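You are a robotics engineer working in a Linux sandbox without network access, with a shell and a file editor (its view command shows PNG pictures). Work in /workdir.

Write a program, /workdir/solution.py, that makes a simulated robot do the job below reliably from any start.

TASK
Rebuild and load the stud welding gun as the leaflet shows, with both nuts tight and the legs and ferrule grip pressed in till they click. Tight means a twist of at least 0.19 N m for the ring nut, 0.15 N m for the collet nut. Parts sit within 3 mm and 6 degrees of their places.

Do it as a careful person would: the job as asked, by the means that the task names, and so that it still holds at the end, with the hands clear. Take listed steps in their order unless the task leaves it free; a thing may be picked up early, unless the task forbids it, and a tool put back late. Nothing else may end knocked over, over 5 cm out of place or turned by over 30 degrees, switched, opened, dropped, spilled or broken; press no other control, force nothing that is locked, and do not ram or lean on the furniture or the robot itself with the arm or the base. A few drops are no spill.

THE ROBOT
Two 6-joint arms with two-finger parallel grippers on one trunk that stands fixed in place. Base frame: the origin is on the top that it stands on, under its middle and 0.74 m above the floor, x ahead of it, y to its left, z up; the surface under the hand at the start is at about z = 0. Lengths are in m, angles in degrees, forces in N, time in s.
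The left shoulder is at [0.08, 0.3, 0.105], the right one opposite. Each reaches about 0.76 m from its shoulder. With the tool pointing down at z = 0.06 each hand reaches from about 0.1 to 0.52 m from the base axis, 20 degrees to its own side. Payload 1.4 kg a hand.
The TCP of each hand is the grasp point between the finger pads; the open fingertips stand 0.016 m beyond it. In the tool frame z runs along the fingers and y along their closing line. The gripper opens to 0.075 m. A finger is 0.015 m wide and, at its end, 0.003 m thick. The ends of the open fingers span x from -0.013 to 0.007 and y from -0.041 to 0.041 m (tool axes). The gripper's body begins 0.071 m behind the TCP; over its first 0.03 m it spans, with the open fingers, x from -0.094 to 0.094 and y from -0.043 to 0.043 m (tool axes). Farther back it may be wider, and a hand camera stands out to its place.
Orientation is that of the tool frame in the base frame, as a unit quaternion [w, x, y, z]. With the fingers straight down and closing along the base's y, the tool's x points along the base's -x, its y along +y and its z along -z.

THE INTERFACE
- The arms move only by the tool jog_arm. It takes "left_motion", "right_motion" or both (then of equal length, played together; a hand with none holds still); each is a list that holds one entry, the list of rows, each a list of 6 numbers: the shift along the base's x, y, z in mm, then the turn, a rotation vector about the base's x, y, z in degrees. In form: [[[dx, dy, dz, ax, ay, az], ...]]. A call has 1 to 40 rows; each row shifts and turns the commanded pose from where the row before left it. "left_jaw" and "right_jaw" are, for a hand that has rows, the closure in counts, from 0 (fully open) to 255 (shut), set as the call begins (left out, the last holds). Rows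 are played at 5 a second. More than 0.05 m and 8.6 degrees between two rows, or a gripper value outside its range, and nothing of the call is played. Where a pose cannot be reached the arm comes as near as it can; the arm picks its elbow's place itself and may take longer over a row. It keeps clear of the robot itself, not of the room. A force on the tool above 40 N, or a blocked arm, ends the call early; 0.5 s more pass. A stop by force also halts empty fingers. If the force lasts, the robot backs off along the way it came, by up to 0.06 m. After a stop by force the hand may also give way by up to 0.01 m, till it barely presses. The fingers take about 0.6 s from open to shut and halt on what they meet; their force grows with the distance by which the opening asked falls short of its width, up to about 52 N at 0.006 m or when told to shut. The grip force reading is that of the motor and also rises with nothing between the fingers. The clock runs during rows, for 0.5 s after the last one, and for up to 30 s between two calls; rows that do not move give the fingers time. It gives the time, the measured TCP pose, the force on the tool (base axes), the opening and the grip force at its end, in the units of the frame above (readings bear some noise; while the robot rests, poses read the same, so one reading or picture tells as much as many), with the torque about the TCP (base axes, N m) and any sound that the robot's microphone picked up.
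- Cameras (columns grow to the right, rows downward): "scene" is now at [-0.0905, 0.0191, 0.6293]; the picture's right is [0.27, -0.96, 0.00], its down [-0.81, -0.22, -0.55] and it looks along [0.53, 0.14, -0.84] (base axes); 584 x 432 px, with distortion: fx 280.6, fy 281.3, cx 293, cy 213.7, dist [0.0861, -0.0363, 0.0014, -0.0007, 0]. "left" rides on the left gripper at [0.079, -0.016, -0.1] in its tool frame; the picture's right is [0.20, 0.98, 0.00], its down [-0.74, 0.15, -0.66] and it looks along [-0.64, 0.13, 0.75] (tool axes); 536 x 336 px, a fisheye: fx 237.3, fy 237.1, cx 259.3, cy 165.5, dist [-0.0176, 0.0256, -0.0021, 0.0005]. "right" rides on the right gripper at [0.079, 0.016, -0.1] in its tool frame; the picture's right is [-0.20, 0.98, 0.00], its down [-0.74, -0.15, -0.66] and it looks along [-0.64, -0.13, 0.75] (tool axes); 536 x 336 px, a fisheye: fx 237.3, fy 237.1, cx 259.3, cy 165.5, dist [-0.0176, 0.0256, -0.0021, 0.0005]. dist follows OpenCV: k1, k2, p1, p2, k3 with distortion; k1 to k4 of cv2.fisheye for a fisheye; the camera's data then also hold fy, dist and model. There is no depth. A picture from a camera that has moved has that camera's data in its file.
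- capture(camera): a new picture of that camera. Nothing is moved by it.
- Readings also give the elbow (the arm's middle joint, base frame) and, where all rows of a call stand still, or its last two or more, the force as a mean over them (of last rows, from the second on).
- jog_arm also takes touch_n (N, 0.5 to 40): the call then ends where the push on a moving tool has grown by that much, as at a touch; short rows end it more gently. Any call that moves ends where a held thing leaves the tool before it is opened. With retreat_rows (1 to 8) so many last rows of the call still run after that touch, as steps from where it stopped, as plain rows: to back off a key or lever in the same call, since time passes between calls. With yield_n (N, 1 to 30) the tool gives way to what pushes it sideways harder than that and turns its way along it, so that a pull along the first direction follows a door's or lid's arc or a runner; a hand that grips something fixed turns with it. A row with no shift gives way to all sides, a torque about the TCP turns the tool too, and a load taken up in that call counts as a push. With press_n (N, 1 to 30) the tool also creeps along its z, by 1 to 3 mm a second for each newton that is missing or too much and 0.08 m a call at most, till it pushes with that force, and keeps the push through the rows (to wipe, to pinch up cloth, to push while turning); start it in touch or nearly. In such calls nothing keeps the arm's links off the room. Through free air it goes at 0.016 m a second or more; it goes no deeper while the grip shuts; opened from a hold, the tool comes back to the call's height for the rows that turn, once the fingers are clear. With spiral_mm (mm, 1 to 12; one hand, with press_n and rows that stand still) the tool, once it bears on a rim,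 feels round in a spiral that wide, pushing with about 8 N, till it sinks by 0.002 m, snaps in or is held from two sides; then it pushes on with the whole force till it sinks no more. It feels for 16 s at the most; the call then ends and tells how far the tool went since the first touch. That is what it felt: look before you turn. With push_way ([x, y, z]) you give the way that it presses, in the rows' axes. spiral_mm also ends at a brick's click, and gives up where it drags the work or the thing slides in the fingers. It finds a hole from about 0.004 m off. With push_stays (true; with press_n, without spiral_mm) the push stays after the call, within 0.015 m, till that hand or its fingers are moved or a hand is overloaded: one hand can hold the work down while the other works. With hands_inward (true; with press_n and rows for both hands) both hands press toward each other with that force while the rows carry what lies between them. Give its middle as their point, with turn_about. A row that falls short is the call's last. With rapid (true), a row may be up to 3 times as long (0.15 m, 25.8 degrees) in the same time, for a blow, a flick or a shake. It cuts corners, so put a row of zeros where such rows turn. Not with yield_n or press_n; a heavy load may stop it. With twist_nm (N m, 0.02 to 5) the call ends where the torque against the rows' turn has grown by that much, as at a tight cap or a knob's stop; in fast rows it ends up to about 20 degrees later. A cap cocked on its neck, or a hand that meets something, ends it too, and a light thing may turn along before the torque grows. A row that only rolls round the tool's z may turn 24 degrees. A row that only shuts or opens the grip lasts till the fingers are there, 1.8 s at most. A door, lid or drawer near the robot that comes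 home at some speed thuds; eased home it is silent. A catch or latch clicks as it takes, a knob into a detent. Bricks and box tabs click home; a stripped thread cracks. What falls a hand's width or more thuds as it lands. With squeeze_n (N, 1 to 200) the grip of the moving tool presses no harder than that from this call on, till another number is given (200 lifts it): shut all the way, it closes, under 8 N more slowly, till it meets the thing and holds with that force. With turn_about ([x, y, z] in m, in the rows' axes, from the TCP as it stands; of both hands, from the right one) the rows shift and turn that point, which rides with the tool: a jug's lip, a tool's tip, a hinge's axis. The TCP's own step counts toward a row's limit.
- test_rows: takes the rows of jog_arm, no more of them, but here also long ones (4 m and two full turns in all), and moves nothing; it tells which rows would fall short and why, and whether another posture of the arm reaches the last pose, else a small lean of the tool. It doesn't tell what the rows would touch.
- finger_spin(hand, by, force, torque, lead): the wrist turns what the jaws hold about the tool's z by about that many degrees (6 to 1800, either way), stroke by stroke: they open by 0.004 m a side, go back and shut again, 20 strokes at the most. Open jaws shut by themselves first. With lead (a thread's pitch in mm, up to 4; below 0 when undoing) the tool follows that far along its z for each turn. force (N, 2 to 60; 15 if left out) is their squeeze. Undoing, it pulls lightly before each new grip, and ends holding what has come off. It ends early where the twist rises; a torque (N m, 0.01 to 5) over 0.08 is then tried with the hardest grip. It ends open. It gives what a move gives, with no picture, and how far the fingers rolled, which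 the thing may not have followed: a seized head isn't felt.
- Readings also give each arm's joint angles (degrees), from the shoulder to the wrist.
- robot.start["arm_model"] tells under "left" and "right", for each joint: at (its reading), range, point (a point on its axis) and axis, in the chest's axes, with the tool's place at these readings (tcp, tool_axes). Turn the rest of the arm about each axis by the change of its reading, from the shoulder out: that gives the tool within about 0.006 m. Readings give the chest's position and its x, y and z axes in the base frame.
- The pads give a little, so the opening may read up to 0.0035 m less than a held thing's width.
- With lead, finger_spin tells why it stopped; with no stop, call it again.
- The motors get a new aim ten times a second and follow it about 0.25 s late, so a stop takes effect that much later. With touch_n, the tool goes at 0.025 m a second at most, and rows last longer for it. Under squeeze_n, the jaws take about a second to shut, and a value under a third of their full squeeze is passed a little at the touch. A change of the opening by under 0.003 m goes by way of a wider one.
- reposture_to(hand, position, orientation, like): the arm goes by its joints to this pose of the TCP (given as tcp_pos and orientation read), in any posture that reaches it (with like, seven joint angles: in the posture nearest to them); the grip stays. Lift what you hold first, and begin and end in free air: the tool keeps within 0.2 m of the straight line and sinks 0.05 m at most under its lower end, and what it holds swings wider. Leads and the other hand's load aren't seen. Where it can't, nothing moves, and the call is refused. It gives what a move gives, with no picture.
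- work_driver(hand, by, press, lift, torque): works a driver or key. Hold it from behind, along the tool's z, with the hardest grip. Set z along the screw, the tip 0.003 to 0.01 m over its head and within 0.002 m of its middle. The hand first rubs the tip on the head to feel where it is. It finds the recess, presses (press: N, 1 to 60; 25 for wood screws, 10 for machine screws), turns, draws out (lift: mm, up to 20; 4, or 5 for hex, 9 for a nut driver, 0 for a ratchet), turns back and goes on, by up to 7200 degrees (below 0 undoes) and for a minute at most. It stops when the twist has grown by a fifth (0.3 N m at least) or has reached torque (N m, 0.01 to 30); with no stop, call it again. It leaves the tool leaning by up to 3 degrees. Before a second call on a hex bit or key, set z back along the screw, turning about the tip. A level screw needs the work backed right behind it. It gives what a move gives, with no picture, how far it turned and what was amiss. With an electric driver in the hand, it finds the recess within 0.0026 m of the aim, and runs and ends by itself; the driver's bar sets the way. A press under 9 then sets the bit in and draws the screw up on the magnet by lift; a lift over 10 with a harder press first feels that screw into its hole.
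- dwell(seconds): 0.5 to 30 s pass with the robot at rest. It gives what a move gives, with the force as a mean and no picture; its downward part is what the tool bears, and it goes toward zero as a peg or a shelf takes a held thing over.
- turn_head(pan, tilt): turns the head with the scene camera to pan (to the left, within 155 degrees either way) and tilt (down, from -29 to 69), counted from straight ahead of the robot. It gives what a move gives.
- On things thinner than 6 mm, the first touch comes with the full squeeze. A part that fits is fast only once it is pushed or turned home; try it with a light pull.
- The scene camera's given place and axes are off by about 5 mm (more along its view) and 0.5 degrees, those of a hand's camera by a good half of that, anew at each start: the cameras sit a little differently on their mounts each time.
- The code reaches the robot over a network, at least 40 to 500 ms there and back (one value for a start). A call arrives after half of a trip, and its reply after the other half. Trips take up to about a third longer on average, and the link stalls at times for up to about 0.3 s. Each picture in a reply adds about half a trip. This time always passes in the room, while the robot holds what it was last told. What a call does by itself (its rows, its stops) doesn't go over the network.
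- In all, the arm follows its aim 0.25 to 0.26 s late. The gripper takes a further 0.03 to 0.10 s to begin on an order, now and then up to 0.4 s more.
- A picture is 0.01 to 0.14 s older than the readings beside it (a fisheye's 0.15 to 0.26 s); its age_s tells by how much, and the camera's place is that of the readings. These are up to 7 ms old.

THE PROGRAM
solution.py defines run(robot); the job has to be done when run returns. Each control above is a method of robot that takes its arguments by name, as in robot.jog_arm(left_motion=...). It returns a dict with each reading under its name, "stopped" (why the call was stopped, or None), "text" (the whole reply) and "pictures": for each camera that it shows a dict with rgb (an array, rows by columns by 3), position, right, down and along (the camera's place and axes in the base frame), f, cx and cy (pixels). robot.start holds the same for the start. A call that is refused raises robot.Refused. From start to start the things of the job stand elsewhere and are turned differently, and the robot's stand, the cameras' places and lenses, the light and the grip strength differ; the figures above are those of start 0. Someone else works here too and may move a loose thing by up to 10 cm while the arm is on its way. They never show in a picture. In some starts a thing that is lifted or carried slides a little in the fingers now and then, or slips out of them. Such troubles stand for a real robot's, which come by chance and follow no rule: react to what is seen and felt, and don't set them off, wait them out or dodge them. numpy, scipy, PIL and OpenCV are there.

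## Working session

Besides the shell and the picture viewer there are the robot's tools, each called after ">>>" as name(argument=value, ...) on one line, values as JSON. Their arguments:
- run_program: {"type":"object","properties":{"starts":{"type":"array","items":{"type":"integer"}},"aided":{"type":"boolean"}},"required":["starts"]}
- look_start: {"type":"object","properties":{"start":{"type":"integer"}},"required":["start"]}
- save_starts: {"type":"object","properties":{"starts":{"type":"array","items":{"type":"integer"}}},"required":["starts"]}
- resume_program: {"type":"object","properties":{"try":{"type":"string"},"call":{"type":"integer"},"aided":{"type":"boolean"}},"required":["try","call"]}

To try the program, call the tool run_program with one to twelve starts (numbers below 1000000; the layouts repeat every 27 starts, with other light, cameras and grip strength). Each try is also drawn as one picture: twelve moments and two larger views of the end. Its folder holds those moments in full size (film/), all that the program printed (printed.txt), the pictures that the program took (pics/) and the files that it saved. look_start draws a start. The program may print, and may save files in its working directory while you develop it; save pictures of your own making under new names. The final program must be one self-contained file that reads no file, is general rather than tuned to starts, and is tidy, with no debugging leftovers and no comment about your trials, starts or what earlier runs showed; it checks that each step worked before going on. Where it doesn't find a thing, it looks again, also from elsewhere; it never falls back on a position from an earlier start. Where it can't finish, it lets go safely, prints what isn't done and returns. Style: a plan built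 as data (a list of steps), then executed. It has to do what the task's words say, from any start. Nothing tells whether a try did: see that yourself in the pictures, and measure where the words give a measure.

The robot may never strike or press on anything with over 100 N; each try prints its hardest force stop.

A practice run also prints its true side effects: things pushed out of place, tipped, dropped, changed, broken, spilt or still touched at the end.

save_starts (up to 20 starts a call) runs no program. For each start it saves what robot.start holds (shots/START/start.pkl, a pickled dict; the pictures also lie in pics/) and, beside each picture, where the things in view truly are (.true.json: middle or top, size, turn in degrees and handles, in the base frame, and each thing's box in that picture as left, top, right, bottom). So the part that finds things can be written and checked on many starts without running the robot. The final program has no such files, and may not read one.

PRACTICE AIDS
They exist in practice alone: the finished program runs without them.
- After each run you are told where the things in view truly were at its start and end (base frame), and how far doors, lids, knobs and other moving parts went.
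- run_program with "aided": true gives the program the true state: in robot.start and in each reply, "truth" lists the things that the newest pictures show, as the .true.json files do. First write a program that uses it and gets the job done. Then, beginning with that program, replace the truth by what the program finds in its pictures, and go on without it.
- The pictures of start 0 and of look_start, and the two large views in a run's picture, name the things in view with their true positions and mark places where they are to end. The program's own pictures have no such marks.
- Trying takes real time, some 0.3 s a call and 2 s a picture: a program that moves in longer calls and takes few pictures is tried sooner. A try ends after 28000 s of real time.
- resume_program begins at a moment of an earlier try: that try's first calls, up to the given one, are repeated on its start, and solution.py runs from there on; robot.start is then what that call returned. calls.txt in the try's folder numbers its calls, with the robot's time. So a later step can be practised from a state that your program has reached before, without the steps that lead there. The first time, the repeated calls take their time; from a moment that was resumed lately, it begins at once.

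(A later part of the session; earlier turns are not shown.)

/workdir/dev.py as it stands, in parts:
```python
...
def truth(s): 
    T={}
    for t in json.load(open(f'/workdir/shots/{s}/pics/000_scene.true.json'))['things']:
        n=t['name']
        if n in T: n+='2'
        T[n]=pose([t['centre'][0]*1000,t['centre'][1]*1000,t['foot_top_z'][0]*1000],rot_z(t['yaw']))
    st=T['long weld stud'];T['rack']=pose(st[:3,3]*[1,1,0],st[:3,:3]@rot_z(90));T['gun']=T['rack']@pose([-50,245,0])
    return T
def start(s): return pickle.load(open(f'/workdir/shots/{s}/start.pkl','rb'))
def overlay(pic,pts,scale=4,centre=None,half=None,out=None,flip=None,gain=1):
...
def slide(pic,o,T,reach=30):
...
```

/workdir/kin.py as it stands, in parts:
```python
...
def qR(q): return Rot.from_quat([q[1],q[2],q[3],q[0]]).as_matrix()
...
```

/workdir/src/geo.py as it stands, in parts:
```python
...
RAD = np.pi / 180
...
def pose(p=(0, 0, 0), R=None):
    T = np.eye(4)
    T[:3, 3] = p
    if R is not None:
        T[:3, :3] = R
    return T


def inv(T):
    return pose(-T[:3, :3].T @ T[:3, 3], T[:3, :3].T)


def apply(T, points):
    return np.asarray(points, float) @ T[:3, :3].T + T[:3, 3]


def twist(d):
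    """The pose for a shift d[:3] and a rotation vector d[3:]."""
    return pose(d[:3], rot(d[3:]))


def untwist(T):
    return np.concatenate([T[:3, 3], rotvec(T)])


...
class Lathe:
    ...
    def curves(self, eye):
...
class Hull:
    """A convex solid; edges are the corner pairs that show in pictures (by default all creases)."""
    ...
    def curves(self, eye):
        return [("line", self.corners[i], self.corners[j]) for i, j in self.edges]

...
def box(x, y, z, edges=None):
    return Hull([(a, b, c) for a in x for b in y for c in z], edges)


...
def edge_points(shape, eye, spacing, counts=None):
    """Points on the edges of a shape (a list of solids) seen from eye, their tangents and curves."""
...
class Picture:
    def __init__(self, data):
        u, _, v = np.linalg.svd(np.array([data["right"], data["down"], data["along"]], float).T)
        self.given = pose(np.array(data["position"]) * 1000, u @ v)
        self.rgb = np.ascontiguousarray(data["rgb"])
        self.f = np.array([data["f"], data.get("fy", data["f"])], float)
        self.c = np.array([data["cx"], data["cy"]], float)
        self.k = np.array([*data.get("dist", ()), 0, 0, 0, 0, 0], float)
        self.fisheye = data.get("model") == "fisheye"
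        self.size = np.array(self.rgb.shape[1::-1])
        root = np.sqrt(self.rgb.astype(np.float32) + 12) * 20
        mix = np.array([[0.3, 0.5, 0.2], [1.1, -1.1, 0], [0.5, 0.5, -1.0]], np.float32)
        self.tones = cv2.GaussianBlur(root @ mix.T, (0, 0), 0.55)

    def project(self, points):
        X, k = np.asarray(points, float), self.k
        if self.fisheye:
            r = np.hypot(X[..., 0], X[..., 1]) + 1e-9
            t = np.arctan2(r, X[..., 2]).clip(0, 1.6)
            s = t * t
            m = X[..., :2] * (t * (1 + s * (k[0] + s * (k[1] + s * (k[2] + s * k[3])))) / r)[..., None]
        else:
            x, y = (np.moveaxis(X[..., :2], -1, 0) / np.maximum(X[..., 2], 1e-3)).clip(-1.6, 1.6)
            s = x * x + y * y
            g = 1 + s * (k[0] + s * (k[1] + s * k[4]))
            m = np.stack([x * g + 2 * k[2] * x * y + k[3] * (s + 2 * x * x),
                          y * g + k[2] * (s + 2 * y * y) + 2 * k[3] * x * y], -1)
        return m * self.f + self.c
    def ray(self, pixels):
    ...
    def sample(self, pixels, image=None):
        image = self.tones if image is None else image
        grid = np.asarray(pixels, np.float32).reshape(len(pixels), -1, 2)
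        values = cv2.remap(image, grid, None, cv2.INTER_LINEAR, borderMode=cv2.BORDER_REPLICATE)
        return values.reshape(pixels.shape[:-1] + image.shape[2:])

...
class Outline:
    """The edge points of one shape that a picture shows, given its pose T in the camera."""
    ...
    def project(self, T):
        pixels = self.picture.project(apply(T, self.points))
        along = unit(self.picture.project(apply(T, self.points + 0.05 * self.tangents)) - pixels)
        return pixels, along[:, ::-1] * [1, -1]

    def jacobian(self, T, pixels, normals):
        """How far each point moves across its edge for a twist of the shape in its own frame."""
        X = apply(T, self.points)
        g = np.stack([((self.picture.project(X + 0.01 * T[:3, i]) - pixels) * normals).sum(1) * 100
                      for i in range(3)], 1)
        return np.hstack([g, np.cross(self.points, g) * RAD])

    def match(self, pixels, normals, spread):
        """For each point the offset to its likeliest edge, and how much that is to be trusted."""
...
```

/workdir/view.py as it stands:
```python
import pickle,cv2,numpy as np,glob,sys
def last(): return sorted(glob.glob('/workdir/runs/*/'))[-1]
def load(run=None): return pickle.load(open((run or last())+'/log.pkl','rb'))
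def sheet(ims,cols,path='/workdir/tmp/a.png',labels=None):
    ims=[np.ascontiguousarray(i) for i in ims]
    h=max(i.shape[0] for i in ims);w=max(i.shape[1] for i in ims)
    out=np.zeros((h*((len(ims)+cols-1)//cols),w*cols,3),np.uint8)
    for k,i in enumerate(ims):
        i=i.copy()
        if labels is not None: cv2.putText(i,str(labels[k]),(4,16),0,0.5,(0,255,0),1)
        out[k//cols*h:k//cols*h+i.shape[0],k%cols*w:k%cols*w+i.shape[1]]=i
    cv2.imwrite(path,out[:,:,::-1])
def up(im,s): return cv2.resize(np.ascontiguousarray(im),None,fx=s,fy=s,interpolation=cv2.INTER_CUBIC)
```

View /workdir/tmp/a.png

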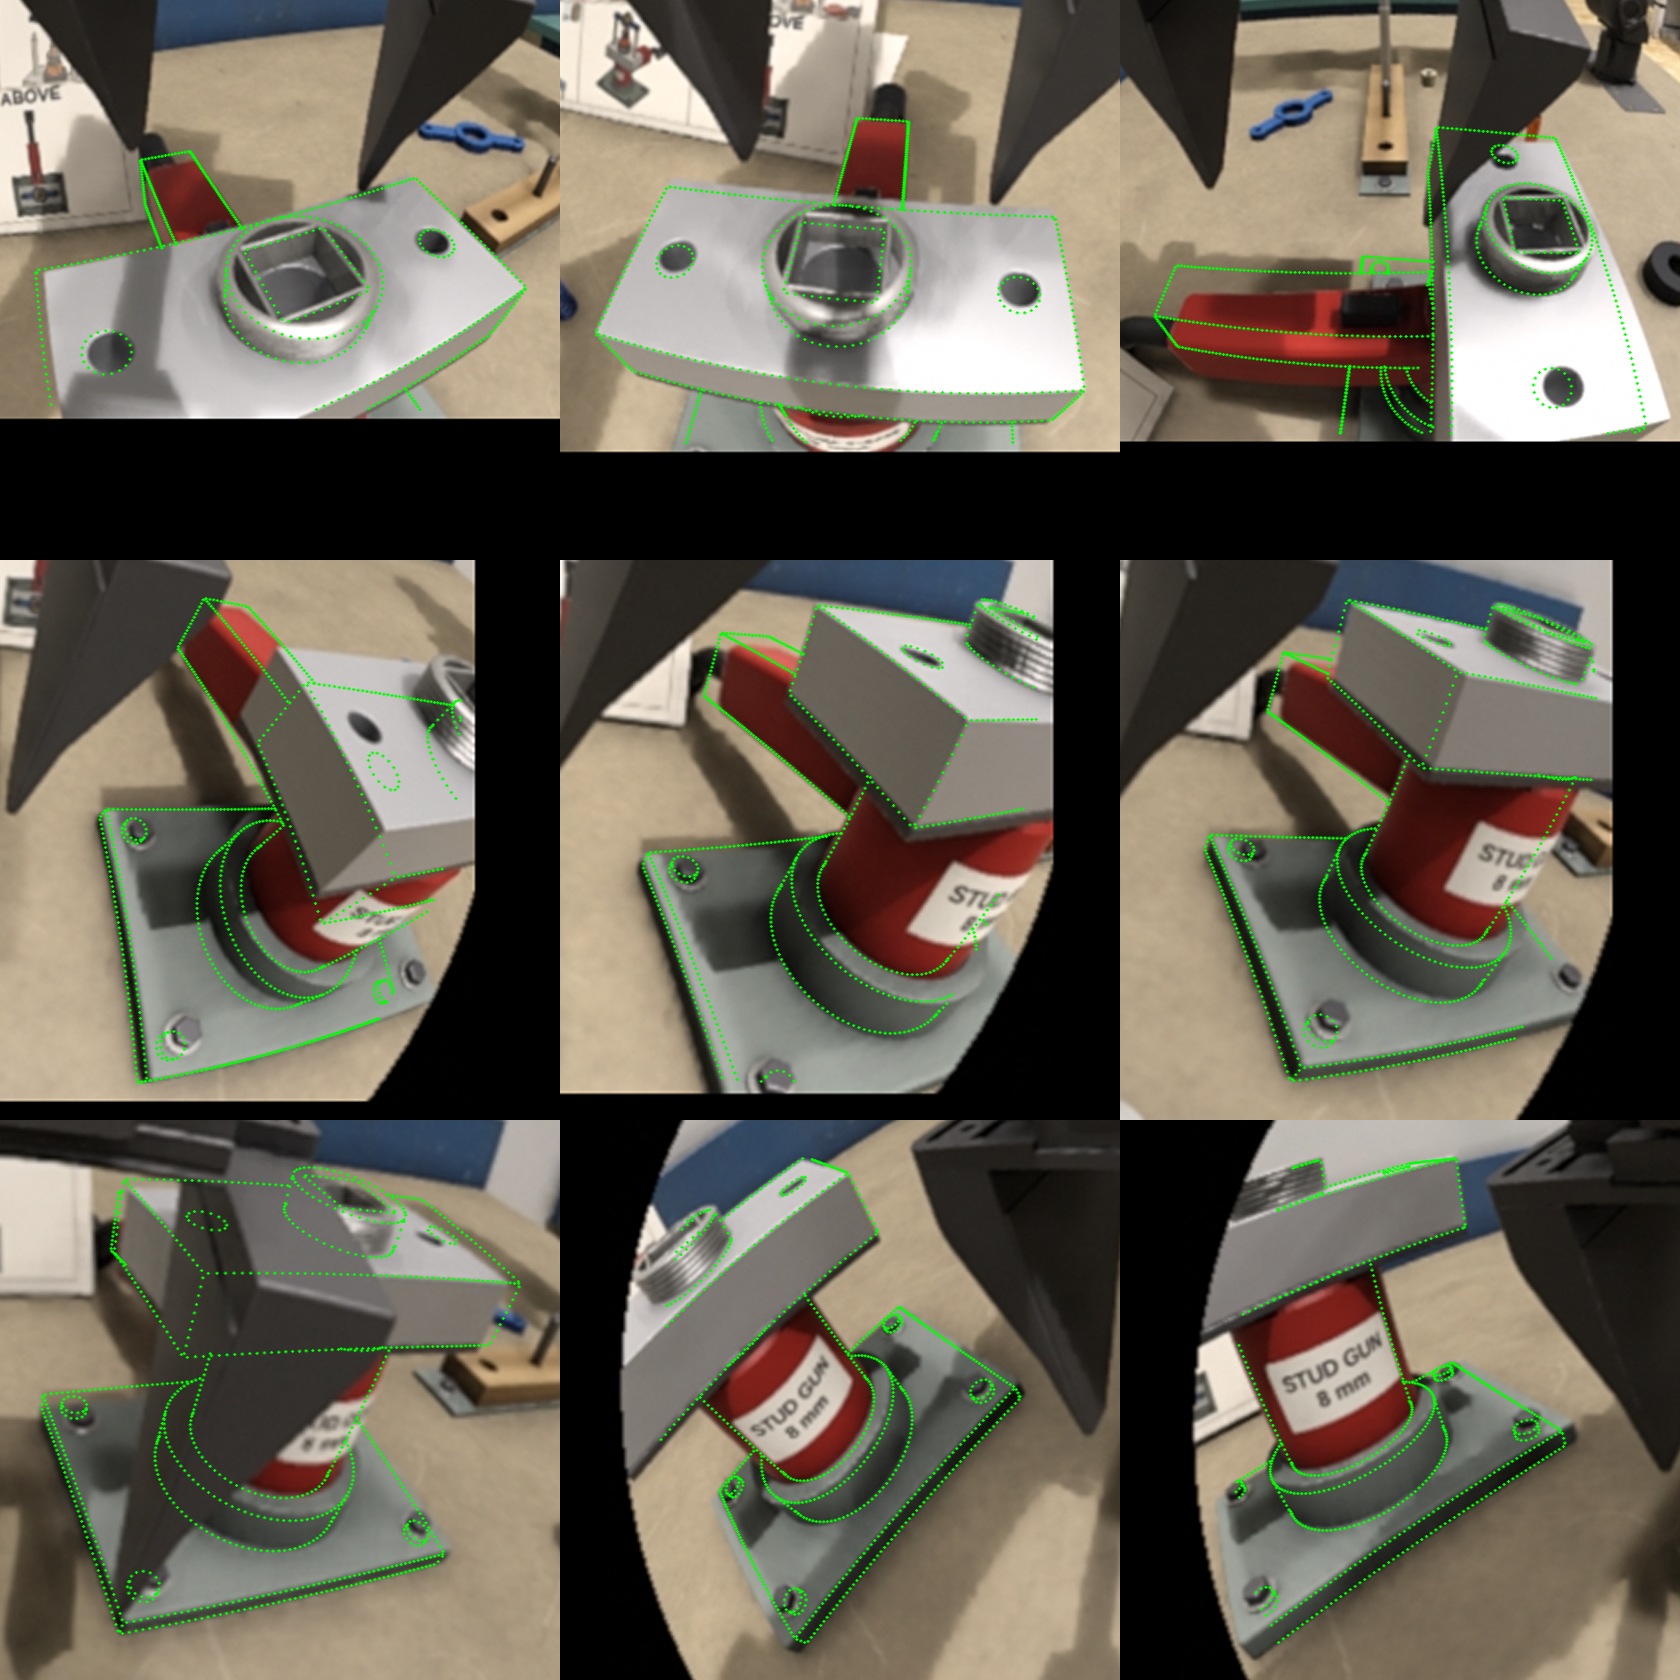

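```bash
cd /workdir; cat > tmp/t.py <<'EOF'
from dev import *
P=[x for x in load('runs/006_start14') if x[0]=='pic']
ims=[]
for i in (1,4,6):
    im=P[i][3]['rgb'][::-1,::-1][0:225,125:455];im=(255*np.clip(im/150.,0,1)**0.8).astype(np.uint8);ims.append(up(im,3))
    print(P[i][4]['left_width'])
P2=[x for x in load('runs/005_start6') if x[0]=='pic']
im=P2[7][3]['rgb'][::-1,::-1][0:225,125:455];im=(255*np.clip(im/150.,0,1)**0.8).astype(np.uint8);ims.append(up(im,3))
sheet(ims,2)
EOF
./py tmp/t.py
```

```text
0.0752
0.0312
0.008
```

View /workdir/tmp/a.png

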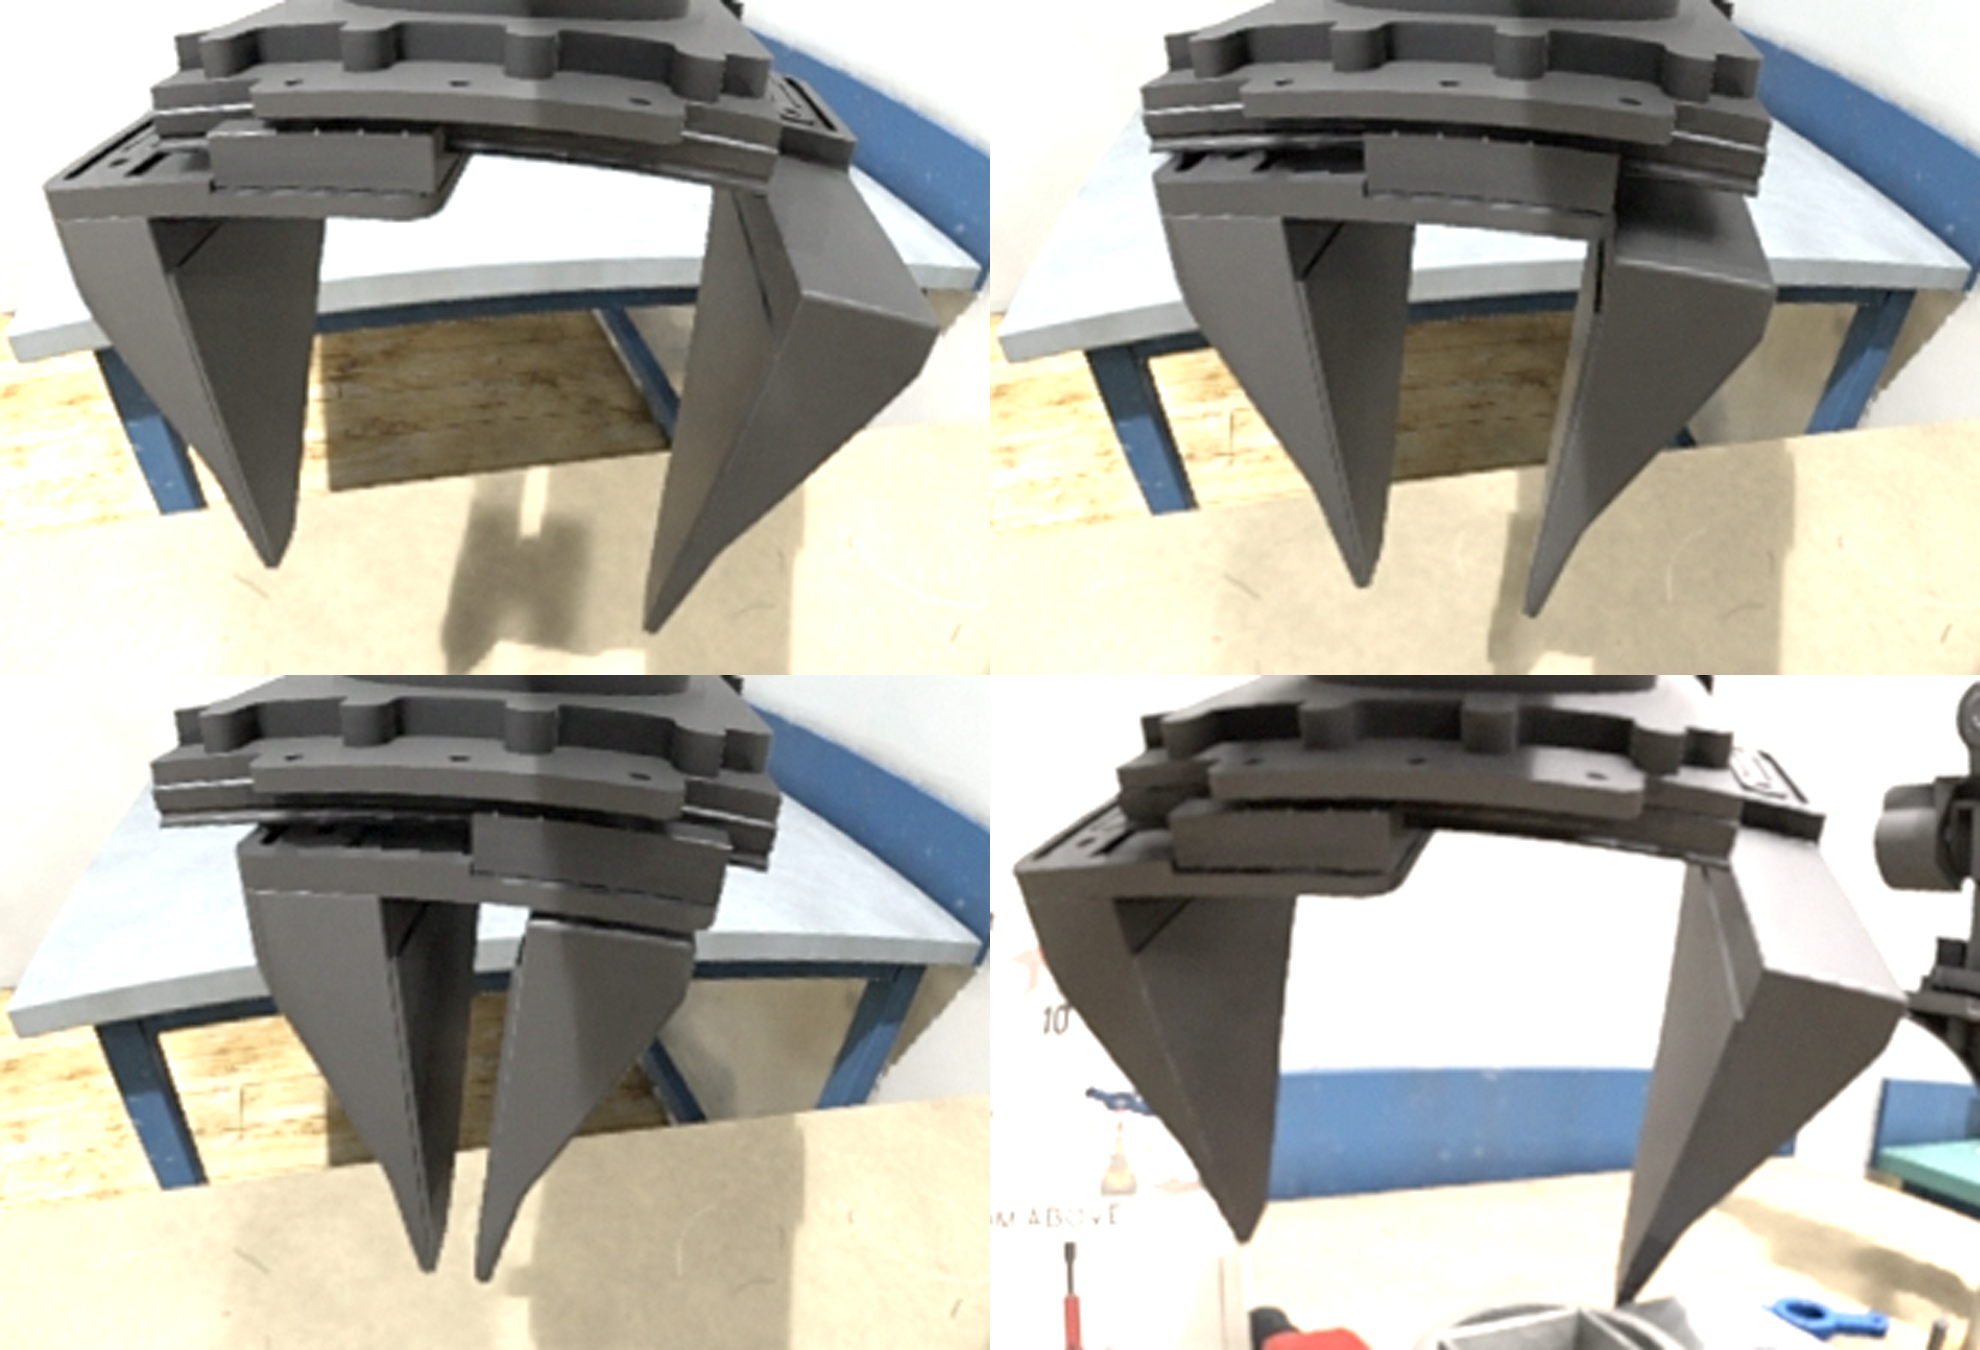

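```bash
cd /workdir; cat > tmp/t.py <<'EOF'
from dev import *
from kin import qR
from scipy.optimize import least_squares
P=[x for x in load('runs/006_start14') if x[0]=='pic']
def mount(p,side):
    l=p[4];return inv(pose(np.array(l[side+'_tcp_pos'])*1000,qR(l[side+'_orientation'])))@Picture(p[3]).given
for side in('left','right'):
  Ms=np.array([mount(p,side) for p in P if p[1]==side]);print(side,Ms.mean(0).round(4).tolist(),Ms.std(0)[:3,3])
pic=Picture(P[1][3]);M=np.array([mount(p,'left') for p in P if p[1]=='left']).mean(0)
W=[75.2,31.2,8];off=[(0,0),(990,0),(0,675)]
def px(u,k): u=(np.array(u)-off[k]+.5)/3-.5;return np.array([535-125-u[0],335-u[1]])
pts={'A tip':[(272,568), (1363,586), (429,1272)],'A pad':[(172,272), (1301,280), (396,958)],'A in':[(148,220), (1285,222), (383,898)],'A knee':[(78,290), (1185,297), (258,976)],'A pt':[(46,183), (1153,176), (238,847)],'A pb':[(52,218),(1160,215),(243,888)],'A pe':[(432,215),(1610,236),(712,930)],'A k2':[(235,505),(1330,520),(400,1205)],
'B tip':[(652,633),(1533,617),(484,1282)],'B ri':[(803,293),(1620,258),(530,922)],'B ro':[(937,322),(1773,284),(697,943)],'B knee':[(920,375),(1760,337),(686,1000)],'B k2':[(725,548),(1585,528),(525,1197)],'B pad':[(775,335),(1600,312),(520,968)]}
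for n,o in pts.items():
  s=1 if n[0]=='A' else -1
  r=least_squares(lambda X:np.concatenate([pic.project(apply(inv(M),X+[0,s*W[k]/2,0]))-px(u,k) for k,u in enumerate(o)]),[0,0,-30.]);print(n,r.x,r.fun)
def onplane(u,k,y):
  d=M[:3,:3]@pic.ray(px(u,k));return M[:3,3]+d*(y-M[1,3])/d[1]
for k,us in ((0,[(326,222),(312,380),(295,520),(280,565),(262,562),(172,272)]),(1,[(1412,228),(1385,540)])):
  print([onplane(u,k,W[k]/2) for u in us])
print([onplane(u,0,-W[0]/2) for u in [(712,188),(697,330),(660,520),(646,628),(775,335)]])
for u in [(158,135),(152,82),(176,38),(470,155),(768,192),(778,125),(770,58)]:
  d=M[:3,:3]@pic.ray(px(u,0));print(u,M[:3,3]+d*(-71-M[2,3])/d[2],M[:3,3]+d*(-5-M[0,3])/d[0])
EOF
./py tmp/t.py
```

```text
left [[0.2023, -0.7387, -0.643, 78.4804], [0.9793, 0.1519, 0.1335, -15.9553], [-0.0009, -0.6567, 0.7541, -99.4378], [0.0, 0.0, 0.0, 1.0]] [0.4644 0.3206 0.1962]
right [[-0.2033, -0.7386, -0.6428, 78.9973], [0.9791, -0.1535, -0.1333, 16.1155], [-0.0003, -0.6565, 0.7544, -100.4607], [0.0, 0.0, 0.0, 1.0]] [0.327  0.3759 0.1774]
A tip [ 2.2452  0.7374 17.3262] [-0.0319  0.086   0.0781 -0.2091 -0.0471  0.1245]
A pad [  2.1313   3.3908 -52.1433] [ 0.0661 -0.112  -0.1897  0.6071  0.1348 -0.4871]
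A in [  3.5074   4.0784 -61.4831] [-0.1167  0.0015  0.2564  0.5264 -0.1318 -0.5082]
A knee [  0.3972  24.2683 -46.9679] [-0.516  -0.9493  1.2191  0.3477 -0.7602  0.5017]
A pt [ -0.4548  24.7278 -66.512 ] [ 0.0602 -0.2179 -0.168   0.3565  0.1054 -0.1512]
A pb [  1.2328  23.9802 -61.2321] [-0.0814 -0.2564  0.1557  0.3773 -0.0854 -0.1374]
A pe [  1.6608 -35.174  -62.2021] [-0.2619 -0.3517  0.8522 -0.2965 -0.6664  0.6318]
A k2 [-0.5257  6.4591  1.4669] [-0.0722  0.5569 -0.0084 -0.2967  0.0736 -0.231 ]
B tip [ 2.1789 -2.3359 17.8232] [-0.0436 -0.088   0.1383  0.1277 -0.0976 -0.0405]
B ri [  2.1116  -5.5921 -59.6332] [-0.2593  0.2258  0.6231 -0.4844 -0.3888  0.261 ]
B ro [ -0.0667 -25.6983 -58.9604] [ 0.2776  0.1178 -0.6845 -0.315   0.4268  0.2036]
B knee [  1.8817 -25.6025 -51.7571] [ 0.1635  0.6268 -0.5734 -1.0182  0.4087  0.4144]
B k2 [  3.0011  -8.248  -11.3936] [ 0.1574 -0.5548 -0.1103 -0.5373 -0.0424  1.0883]
B pad [  0.1186  -4.454  -51.2357] [ 0.0596 -0.6271 -0.034   1.4089 -0.0188 -0.7953]
[array([-49.4292,  37.6   , -34.5755]), array([-31.2494,  37.6   ,  -5.8164]), array([-10.5534,  37.6   ,  16.5686]), array([ 0.2002, 37.6   , 18.8342]), array([ 5.9635, 37.6   , 10.2902]), array([  6.6142,  37.6   , -54.9752])]
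[array([-44.2419,  15.6   , -37.1344]), array([-12.0961,  15.6   ,  19.714 ])]
[array([-45.7795, -37.6   , -52.4506]), array([-29.3875, -37.6   , -31.4395]), array([-13.9621, -37.6   ,   2.6235]), array([  4.6823, -37.6   ,  12.4797]), array([ 13.3462, -37.6   , -59.6129])]
(158, 135) [ -4.826   42.9284 -71.    ] [ -5.      43.0514 -70.9406]
(152, 82) [-37.3005  64.8445 -71.    ] [ -5.      42.303  -78.9335]
(176, 38) [-83.0942  87.2078 -71.    ] [ -5.      37.3457 -84.7449]
(470, 155) [  2.8547  -2.2172 -71.    ] [ -5.      -0.7903 -68.0464]
(768, 192) [  0.9254 -35.9109 -71.    ] [ -5.     -37.4355 -68.8273]
(778, 125) [-30.326  -43.0874 -71.    ] [ -5.     -36.7721 -77.6192]
(770, 58) [-91.2983 -53.2347 -71.    ] [ -5.     -34.2856 -85.4549]
```

```bash
cd /workdir; cat > ba.py <<'EOF'
from dev import *
from kin import qR
import scipy.sparse as sp, scipy.sparse.linalg as spl
def adj(T):
    R,p=T[:3,:3],T[:3,3];K=np.array([[0,-p[2],p[1]],[p[2],0,-p[0]],[-p[1],p[0],0]])
    return np.block([[R,K@R*RAD],[np.zeros((3,3)),R]])
class Var:
    def __init__(s,T,sig): s.T0=T.copy();s.T=T.copy();s.sig=np.array(sig,float)
def ba(views,D,free,spreads,sig=3,spacing=2.5,verbose=True):
    """views: dict(pic,cam=Var,items=[(build(D),Var obj)],occl=[(shape,Tcam)])"""
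    D0=dict(D);vs={}
    for v in views:
        for x in [v['cam']]+[o for _,o in v['items']]: vs.setdefault(id(x),(len(vs),x))
    n=len(vs)*6+len(free);K=len(vs)*6
    for s in spreads:
        H=np.zeros((n,n));b=np.zeros(n);cache={};q=[]
        def shp(f,k=None):
            if (f,k) not in cache:
                if k is None: cache[f,k]=f(D)
                else:
                    class Rec(dict):
                        def __getitem__(t,key): used.add(key);return dict.__getitem__(t,key)
                    used=set();E=Rec(D);dict.__setitem__(E,k,D[k]+0.01);sh=f(E);cache[f,k]=sh if k in used else None
            return cache[f,k]
        for v in views:
            pic=v['pic'];C=inv(v['cam'].T);bodies=[(shp(f),C@o.T) for f,o in v['items']];v['out']=[];v['q']=[]
            for i,(f,ov) in enumerate(v['items']):
                T=C@ov.T;o=Outline(pic,shp(f),T,bodies[:i]+bodies[i+1:]+v.get('occl',[]),spacing)
                if len(o)<5: v['q'].append(0);continue
                u,nn=o.project(T);J=o.jacobian(T,u,nn);r,w=o.match(u,nn,s);v['out'].append(u);v['q'].append(w.mean());W=w/(s*s)/4
                cols=list(vs[id(ov)][0]*6+np.arange(6))+list(vs[id(v['cam'])][0]*6+np.arange(6));Js=[J,-J@adj(inv(T))]
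                cnt=np.bincount(o.all_curves,minlength=len([c for x in shp(f) for c in x.curves(inv(T)[:3,3])]))
                for j,k in enumerate(free):
                    sh=shp(f,k)
                    if sh is None: continue
                    p=edge_points(sh,inv(T)[:3,3],0,cnt)[0][o.kept];Js.append((((pic.project(apply(T,p))-u)*nn).sum(1)*100)[:,None]);cols.append(K+j)
                J=np.hstack(Js);H[np.ix_(cols,cols)]+=J.T@(J*W[:,None]);b[cols]+=J.T@(W*r);q.append(w.mean())
        for i,x in vs.values():
            sl=np.arange(6)+6*i;H[sl,sl]+=1/x.sig**2;b[sl]-=untwist(inv(x.T0)@x.T)/x.sig**2
        for j,k in enumerate(free): H[K+j,K+j]+=1/sig**2;b[K+j]-=(D[k]-D0[k])/sig**2
        d=np.linalg.solve(H,b)
        for i,x in vs.values(): x.T=x.T@twist(d[6*i:6*i+6])
        for j,k in enumerate(free): D[k]+=d[K+j]
    S=np.sqrt(np.diag(np.linalg.inv(H)))
    if verbose: print('q %.3f'%np.mean(q),', '.join('%s=%.2f(%.2f)'%(k,D[k],S[K+j]) for j,k in enumerate(free)))
FIX=[1e-3]*6
def tool(l,side): return pose(np.array(l[side+'_tcp_pos'])*1000,qR(l[side+'_orientation']))
EOF
cat > tmp/fing.py <<'EOF'
from ba import *
F=dict(xf=3,zt=16.5,xb=-10,yt=2,y2=7,z2=-9,xb2=-30,zb2=-7,xb3=-46,zb3=-38,yk=25,zk=-50,yi=3,zp=-53,zr=-60,zpb=-61.5,zpt=-67,ye=-35,xr=0,xf2=3)
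def finger(g,s,w,wide):
    # wide: the finger whose carrier plate is in front
    f=lambda x,y,z:(x,s*(y+w/2),z)
    tip=Hull([f(g['xf'],0,g['zt']),f(g['xf'],g['yt'],g['zt']),f(g['xb'],0,g['zt']),f(g['xb'],g['yt'],g['zt']),f(g['xf'],0,g['z2']),f(g['xf'],g['y2'],g['z2']),f(g['xb2'],0,g['zb2']),f(g['xb2'],g['y2'],g['zb2'])],[(0,4),(1,5),(2,6),(0,2)])
    mid=Hull([f(g['xf'],0,g['z2']),f(g['xf'],g['y2'],g['z2']),f(g['xb2'],0,g['zb2']),f(g['xb2'],g['y2'],g['zb2']),f(g['xf2'],0,g['zp']),f(g['xf2'],g['yk'],g['zk']),f(g['xb3'],0,g['zb3']),f(g['xb3'],g['yk']*.6,g['zb3'])],[(0,4),(1,5),(2,6)])
    top=Hull([f(g['xf2'],g['yi'],g['zk']),f(g['xf2'],g['yk'],g['zk']),f(g['xf2'],g['yi']+1,g['zr']),f(g['xf2'],g['yk'],g['zr']),f(g['xb3'],0,g['zb3']),f(g['xb3'],g['yk']*.6,g['zb3']),f(-60,0,-66),f(-60,g['yk'],-66),f(-20,g['yi'],-66),f(-20,g['yk'],-66)],[(1,3)]+([] if wide else [(2,3),(3,9)]))
    out=[tip,mid,top]
    if wide: out.append(Hull([f(x,y,z) for x in(-25,g['xf2']) for y in (g['ye'],g['yk']) for z in (g['zpt'],g['zpb'])],[(5,7),(6,7),(2,6)]))
    return out
def hand(side,w):
    s=1 if side=='left' else -1
    return lambda g: finger(g,s,w,True)+finger(g,-s,w,False)
BODY=[box((-94,-3),(-43,43),(-130,-68),[])]
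if __name__=='__main__':
  views=[];O=Var(np.eye(4),FIX);SIG=[2.5,2.5,2.5,.35,.35,.35];cams={}
  for s in range(0,40,2):
    d=start(s)
    for side in('left','right'):
        pic=Picture(d['pictures'][side]);M=inv(tool(d,side))@pic.given;cams[s,side]=c=Var(M,SIG)
        views.append(dict(pic=pic,cam=c,items=[(hand(side,d[side+'_width']*1000),O)],occl=[(BODY,inv(M))]))
  print('given mount',np.mean([c.T0[:3,3] for k,c in cams.items() if k[1]=='left'],0),np.std([c.T0[:3,3] for k,c in cams.items() if k[1]=='left'],0))
  for p in [x for x in load('runs/006_start14') if x[0]=='pic' and x[2]=='jaw']:
    side=p[1];c=cams[14,side];views.append(dict(pic=Picture(p[3]),cam=c,items=[(hand(side,p[4][side+'_width']*1000),O)],occl=[(BODY,inv(c.T))]))
  for v in views[:40]:
    sh=v['items'][0][0](F);T=inv(v['cam'].T);T,_=slide(v['pic'],Outline(v['pic'],sh,T,v['occl']),T,14);v['cam'].T=inv(T)
  ba(views,F,[],[5,4,3,3]);ba(views,F,list(F),[3,2,2,1.5,1,1,.8,.8],sig=5)
  E=np.array([untwist(inv(c.T0)@c.T) for c in cams.values()]);print(E.mean(0),E.std(0))
  pickle.dump(F,open('tmp/F.pkl','wb'))
  sheet([overlay(views[i]['pic'],views[i]['out'],centre=(250,215),half=(170,120),scale=2,gain=1.6) for i in (0,3,6,43,45,50)],2)
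EOF
time ./py tmp/fing.py
```

```text
given mount [ 78.7458 -15.9772 -99.2899] [0.5978 0.5874 0.3252]
q 0.594 
q 0.599 xf=6.75(0.41), zt=13.38(0.20), xb=-5.67(0.51), yt=1.53(0.08), y2=6.60(0.10), z2=-14.53(0.33), xb2=-18.93(1.43), zb2=-2.72(1.97), xb3=-43.40(2.76), zb3=-39.81(4.18), yk=22.62(0.11), zk=-57.63(0.22), yi=2.97(5.00), zp=-31.12(2.03), zr=-64.66(0.12), zpb=-66.36(0.12), zpt=-70.57(0.13), ye=-34.88(5.00), xr=0.00(5.00), xf2=8.56(0.42)
[ 0.1619  1.5348 -1.9349 -0.049   0.0448 -0.0293] [1.3392 1.6996 2.5302 0.1597 0.1744 0.2471]
real	0m13.884s
user	0m13.756s
sys	0m0.508s
```

View /workdir/tmp/a.png

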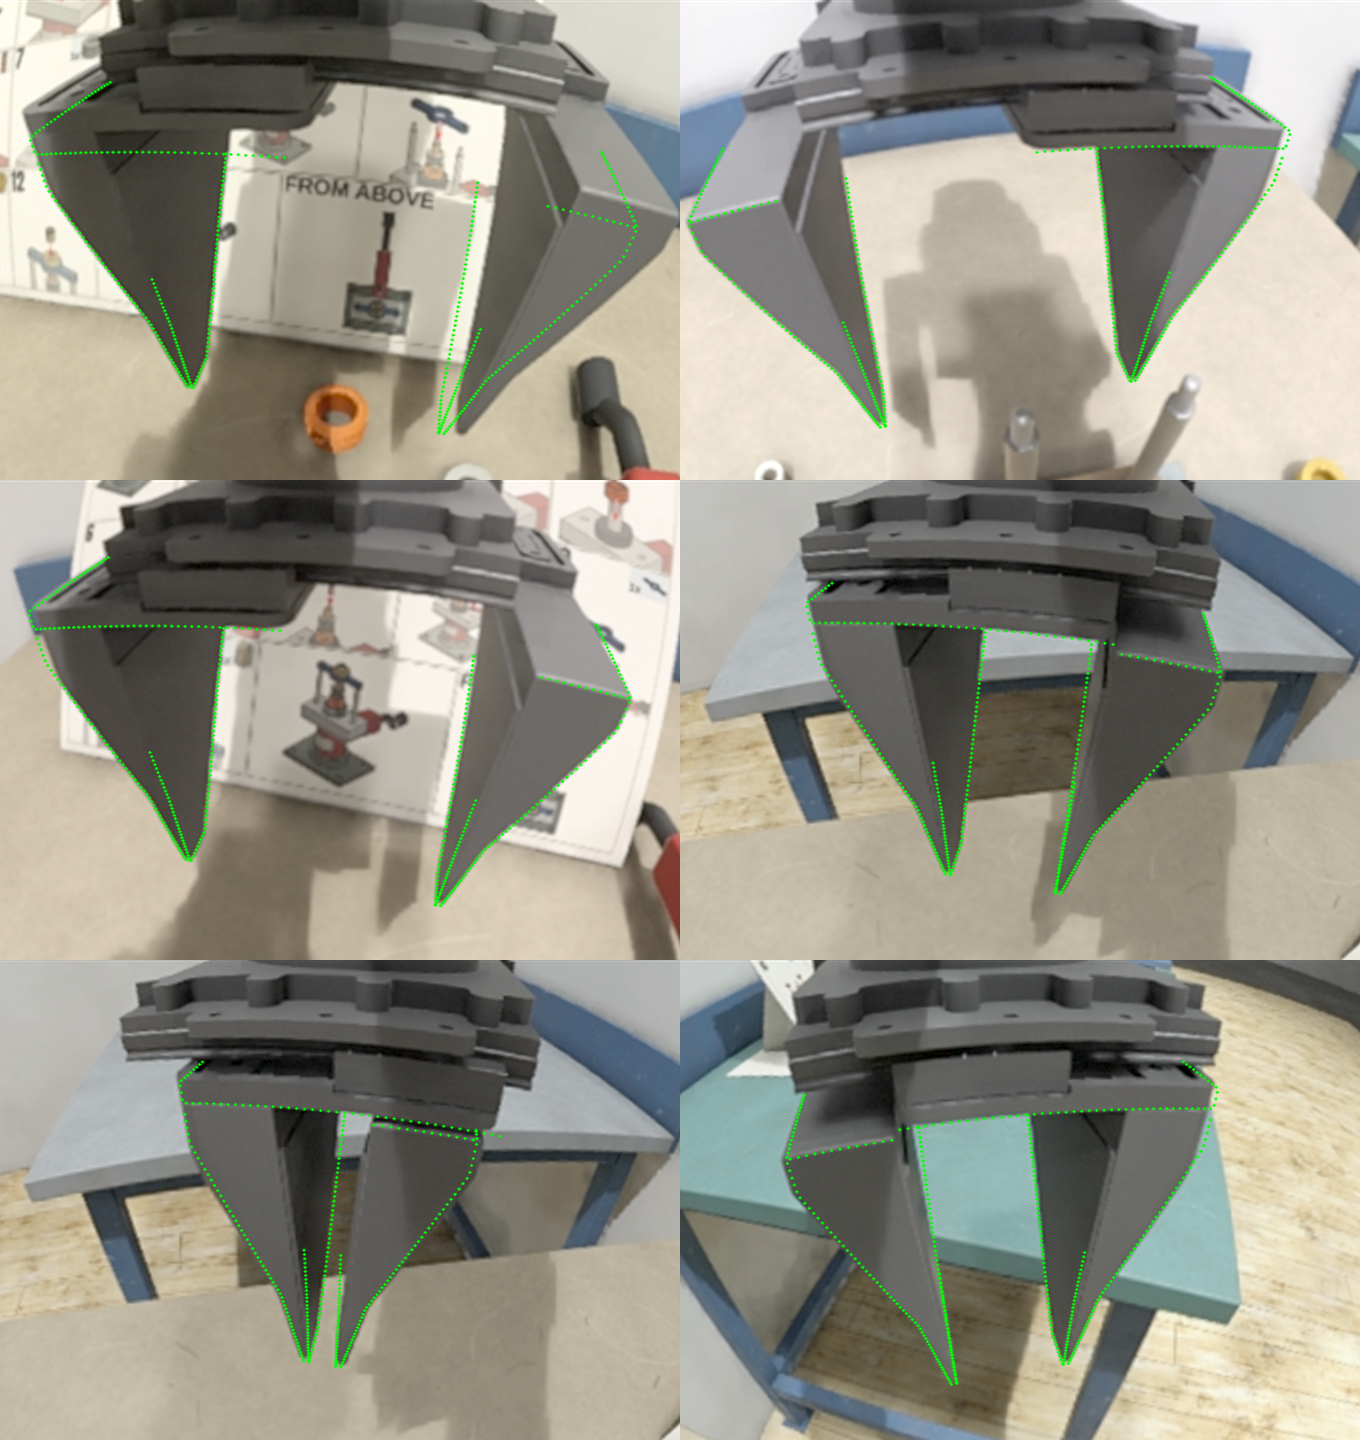

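```bash
cd /workdir; python3 - <<'EOF'
s=open('src/geo.py').read()
s=s.replace('''        self.tones = cv2.GaussianBlur(root @ mix.T, (0, 0), 0.55)
''','''        self.tones = cv2.GaussianBlur(root @ mix.T, (0, 0), 0.55)
        self.fields = {}

    def field(self, blur):
        """The direction of the edges at each pixel (as a doubled angle), smeared by blur pixels."""
        if blur not in self.fields:
            gx = cv2.Sobel(self.tones, cv2.CV_32F, 1, 0) / 8
            gy = cv2.Sobel(self.tones, cv2.CV_32F, 0, 1) / 8
            xx, xy, yy = (gx * gx).sum(2), (gx * gy).sum(2), (gy * gy).sum(2)
            power = xx + yy
            around = cv2.GaussianBlur(power, (0, 0), 1.5)
            field = np.dstack([xx - yy, 2 * xy]) / (0.3 * power + 1.4 * around + 12)[..., None]
            self.fields[blur] = cv2.GaussianBlur(field, (0, 0), blur) * np.hypot(1, blur) if blur else field
        return self.fields[blur]
''')
s+='''
    def score(self, T, twists, blur, most=160):
        """How well the picture's edges agree with the outline after each of the twists."""
        pick = slice(None, None, max(1, len(self) // most))
        pixels, normals = (v[pick] for v in self.project(T))
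        moved = pixels[:, None] + np.einsum("nij,kj->nki", self.flow(T)[pick], twists, optimize=True)
        field = self.picture.sample(moved, self.picture.field(blur))
        doubled = np.stack([normals[:, 0] ** 2 - normals[:, 1] ** 2, 2 * normals.prod(1)], 1)
        return np.einsum("nki,ni->k", field, doubled.astype(np.float32), optimize=True) / len(pixels)

    def flow(self, T):
        X = apply(T, self.points)
        g = np.stack([self.picture.project(X + 0.01 * T[:3, i]) - self.picture.project(X)
                      for i in range(3)], 2) * 100
        return np.concatenate([g, np.cross(self.points[:, None], g) * RAD], 2)

    def search(self, T, covariance):
        """The twist within the covariance that best lays the outline on the picture, and its score."""
        flow = self.flow(T)
        values, vectors = np.linalg.eigh(covariance)
        root = vectors * np.sqrt(values.clip(0))
        power, axes = np.linalg.eigh(root.T @ np.einsum("nij,nik->jk", flow, flow) @ root / len(self))
        sigma = np.sqrt(power.clip(1e-12))
        basis, sigma = (root @ axes)[:, sigma > 0.5], sigma[sigma > 0.5]
        rng = np.random.default_rng(0)
        count = int(min(12000, 40 * np.prod(1 + sigma * 1.2)))
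        z = rng.normal(size=(count, len(sigma))) * 1.25
        z[0] = 0
        cost = min(0.02, 1.0 / len(self))
        for blur, keep, step in ((2.0, 60, 1.6), (1.2, 40, 1.0), (1.2, 20, 0.7), (0, 8, 0.4), (0, 1, 0)):
            score = self.score(T, z @ basis.T, blur)
            order = np.argsort(cost * (z * z).sum(1) - score)[:keep]
            z, best = z[order], score[order[0]]
            if step:
                z = np.concatenate([z, (z[:, None] + rng.normal(size=(keep, 30, len(sigma)))
                                        * np.minimum(step / sigma, 0.7)).reshape(keep * 30, len(sigma))])
        return basis @ z[0], float(best)
'''
open('src/geo.py','w').write(s)
s=open('tmp/fing.py').read()
s=s.replace("T,_=slide(v['pic'],Outline(v['pic'],sh,T,v['occl']),T,14);v['cam'].T=inv(T)","d,q=Outline(v['pic'],sh,T,v['occl']).search(T,np.diag([9,9,9,.1,.1,.1]));v['cam'].T=inv(T@twist(d));print('%.2f'%q,end=' ')")
s=s.replace("def finger(","F.update(xf=5,zt=15.5,xb=-8,yt=1.5,y2=6.6,z2=-12.5,xb2=-21,zb2=-1,xb3=-45,zb3=-38,yk=23,zk=-55.5,zp=-53,zr=-62.6,zpb=-64.4,zpt=-68.6,xf2=6.5)\ndef finger(")
s=s.replace("[5,4,3,3]","[2,2]").replace("[3,2,2,1.5,1,1,.8,.8]","[1.5,1.5,1,1,.8,.8,.8]").replace("range(0,40,2)","range(0,40)").replace("views[:40]","views[:80]").replace("43,45,50","83,85,90").replace("list(F),","[k for k in F if k not in('zp','xr')],")
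open('tmp/fing.py','w').write(s)
EOF
time ./py tmp/fing.py
```

```text
given mount [ 78.6998 -16.1152 -99.3117] [0.601  0.5782 0.2601]
0.58 0.62 0.54 0.63 0.54 0.65 0.64 0.60 0.63 0.59 0.65 0.54 0.55 0.64 0.58 0.63 0.57 0.61 0.58 0.62 0.53 0.67 0.57 0.61 0.56 0.56 0.62 0.63 0.53 0.63 0.56 0.64 0.61 0.64 0.58 0.61 0.55 0.64 0.57 0.66 0.55 0.62 0.51 0.64 0.57 0.67 0.60 0.59 0.51 0.68 0.62 0.65 0.53 0.66 0.58 0.64 0.58 0.59 0.52 0.65 0.60 0.57 0.62 0.59 0.56 0.57 0.59 0.68 0.59 0.63 0.58 0.62 0.57 0.69 0.61 0.62 0.56 0.61 0.59 0.57 q 0.671 
q 0.651 xf=7.35(0.29), zt=14.20(0.12), xb=-4.74(0.37), yt=1.47(0.06), y2=6.51(0.07), z2=-14.05(0.23), xb2=-16.67(0.87), zb2=0.47(1.16), xb3=-43.03(2.76), zb3=-39.48(4.18), yk=20.91(0.05), zk=-59.26(0.14), yi=2.88(5.00), zr=-65.38(0.06), zpb=-66.73(0.07), zpt=-69.96(0.06), ye=-34.71(5.00), xf2=11.47(0.29)
[-0.0643  1.0508 -0.9315  0.084   0.0724 -0.0441] [1.7092 1.6516 3.131  0.1795 0.3443 0.3484]
real	0m28.418s
user	0m37.478s
sys	0m2.030s
```

```bash
cd /workdir; cat > tmp/t.py <<'EOF'
from dev import *
P=[x for x in load('runs/005_start6') if x[0]=='pic'];T=truth(6)
ims=[]
for i,c,h in ((28,(0,-25,50),95),(29,(0,-25,50),95),(33,(0,-25,40),120),(34,(0,-25,40),120)):
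    pic=Picture(P[i][3]);u=pic.project(apply(inv(pic.given)@T['rack'],c));ims.append(overlay(pic,[],centre=u,half=h,out=600,gain=1.3))
P=[x for x in load('runs/006_start14') if x[0]=='pic'];T=truth(14)
for i in (58,62):
    pic=Picture(P[i][3]);ims.append(overlay(pic,[],centre=(250,160),half=200,out=600,gain=1.3))
sheet(ims,3)
EOF
./py tmp/t.py
```

```text
(no output)
```

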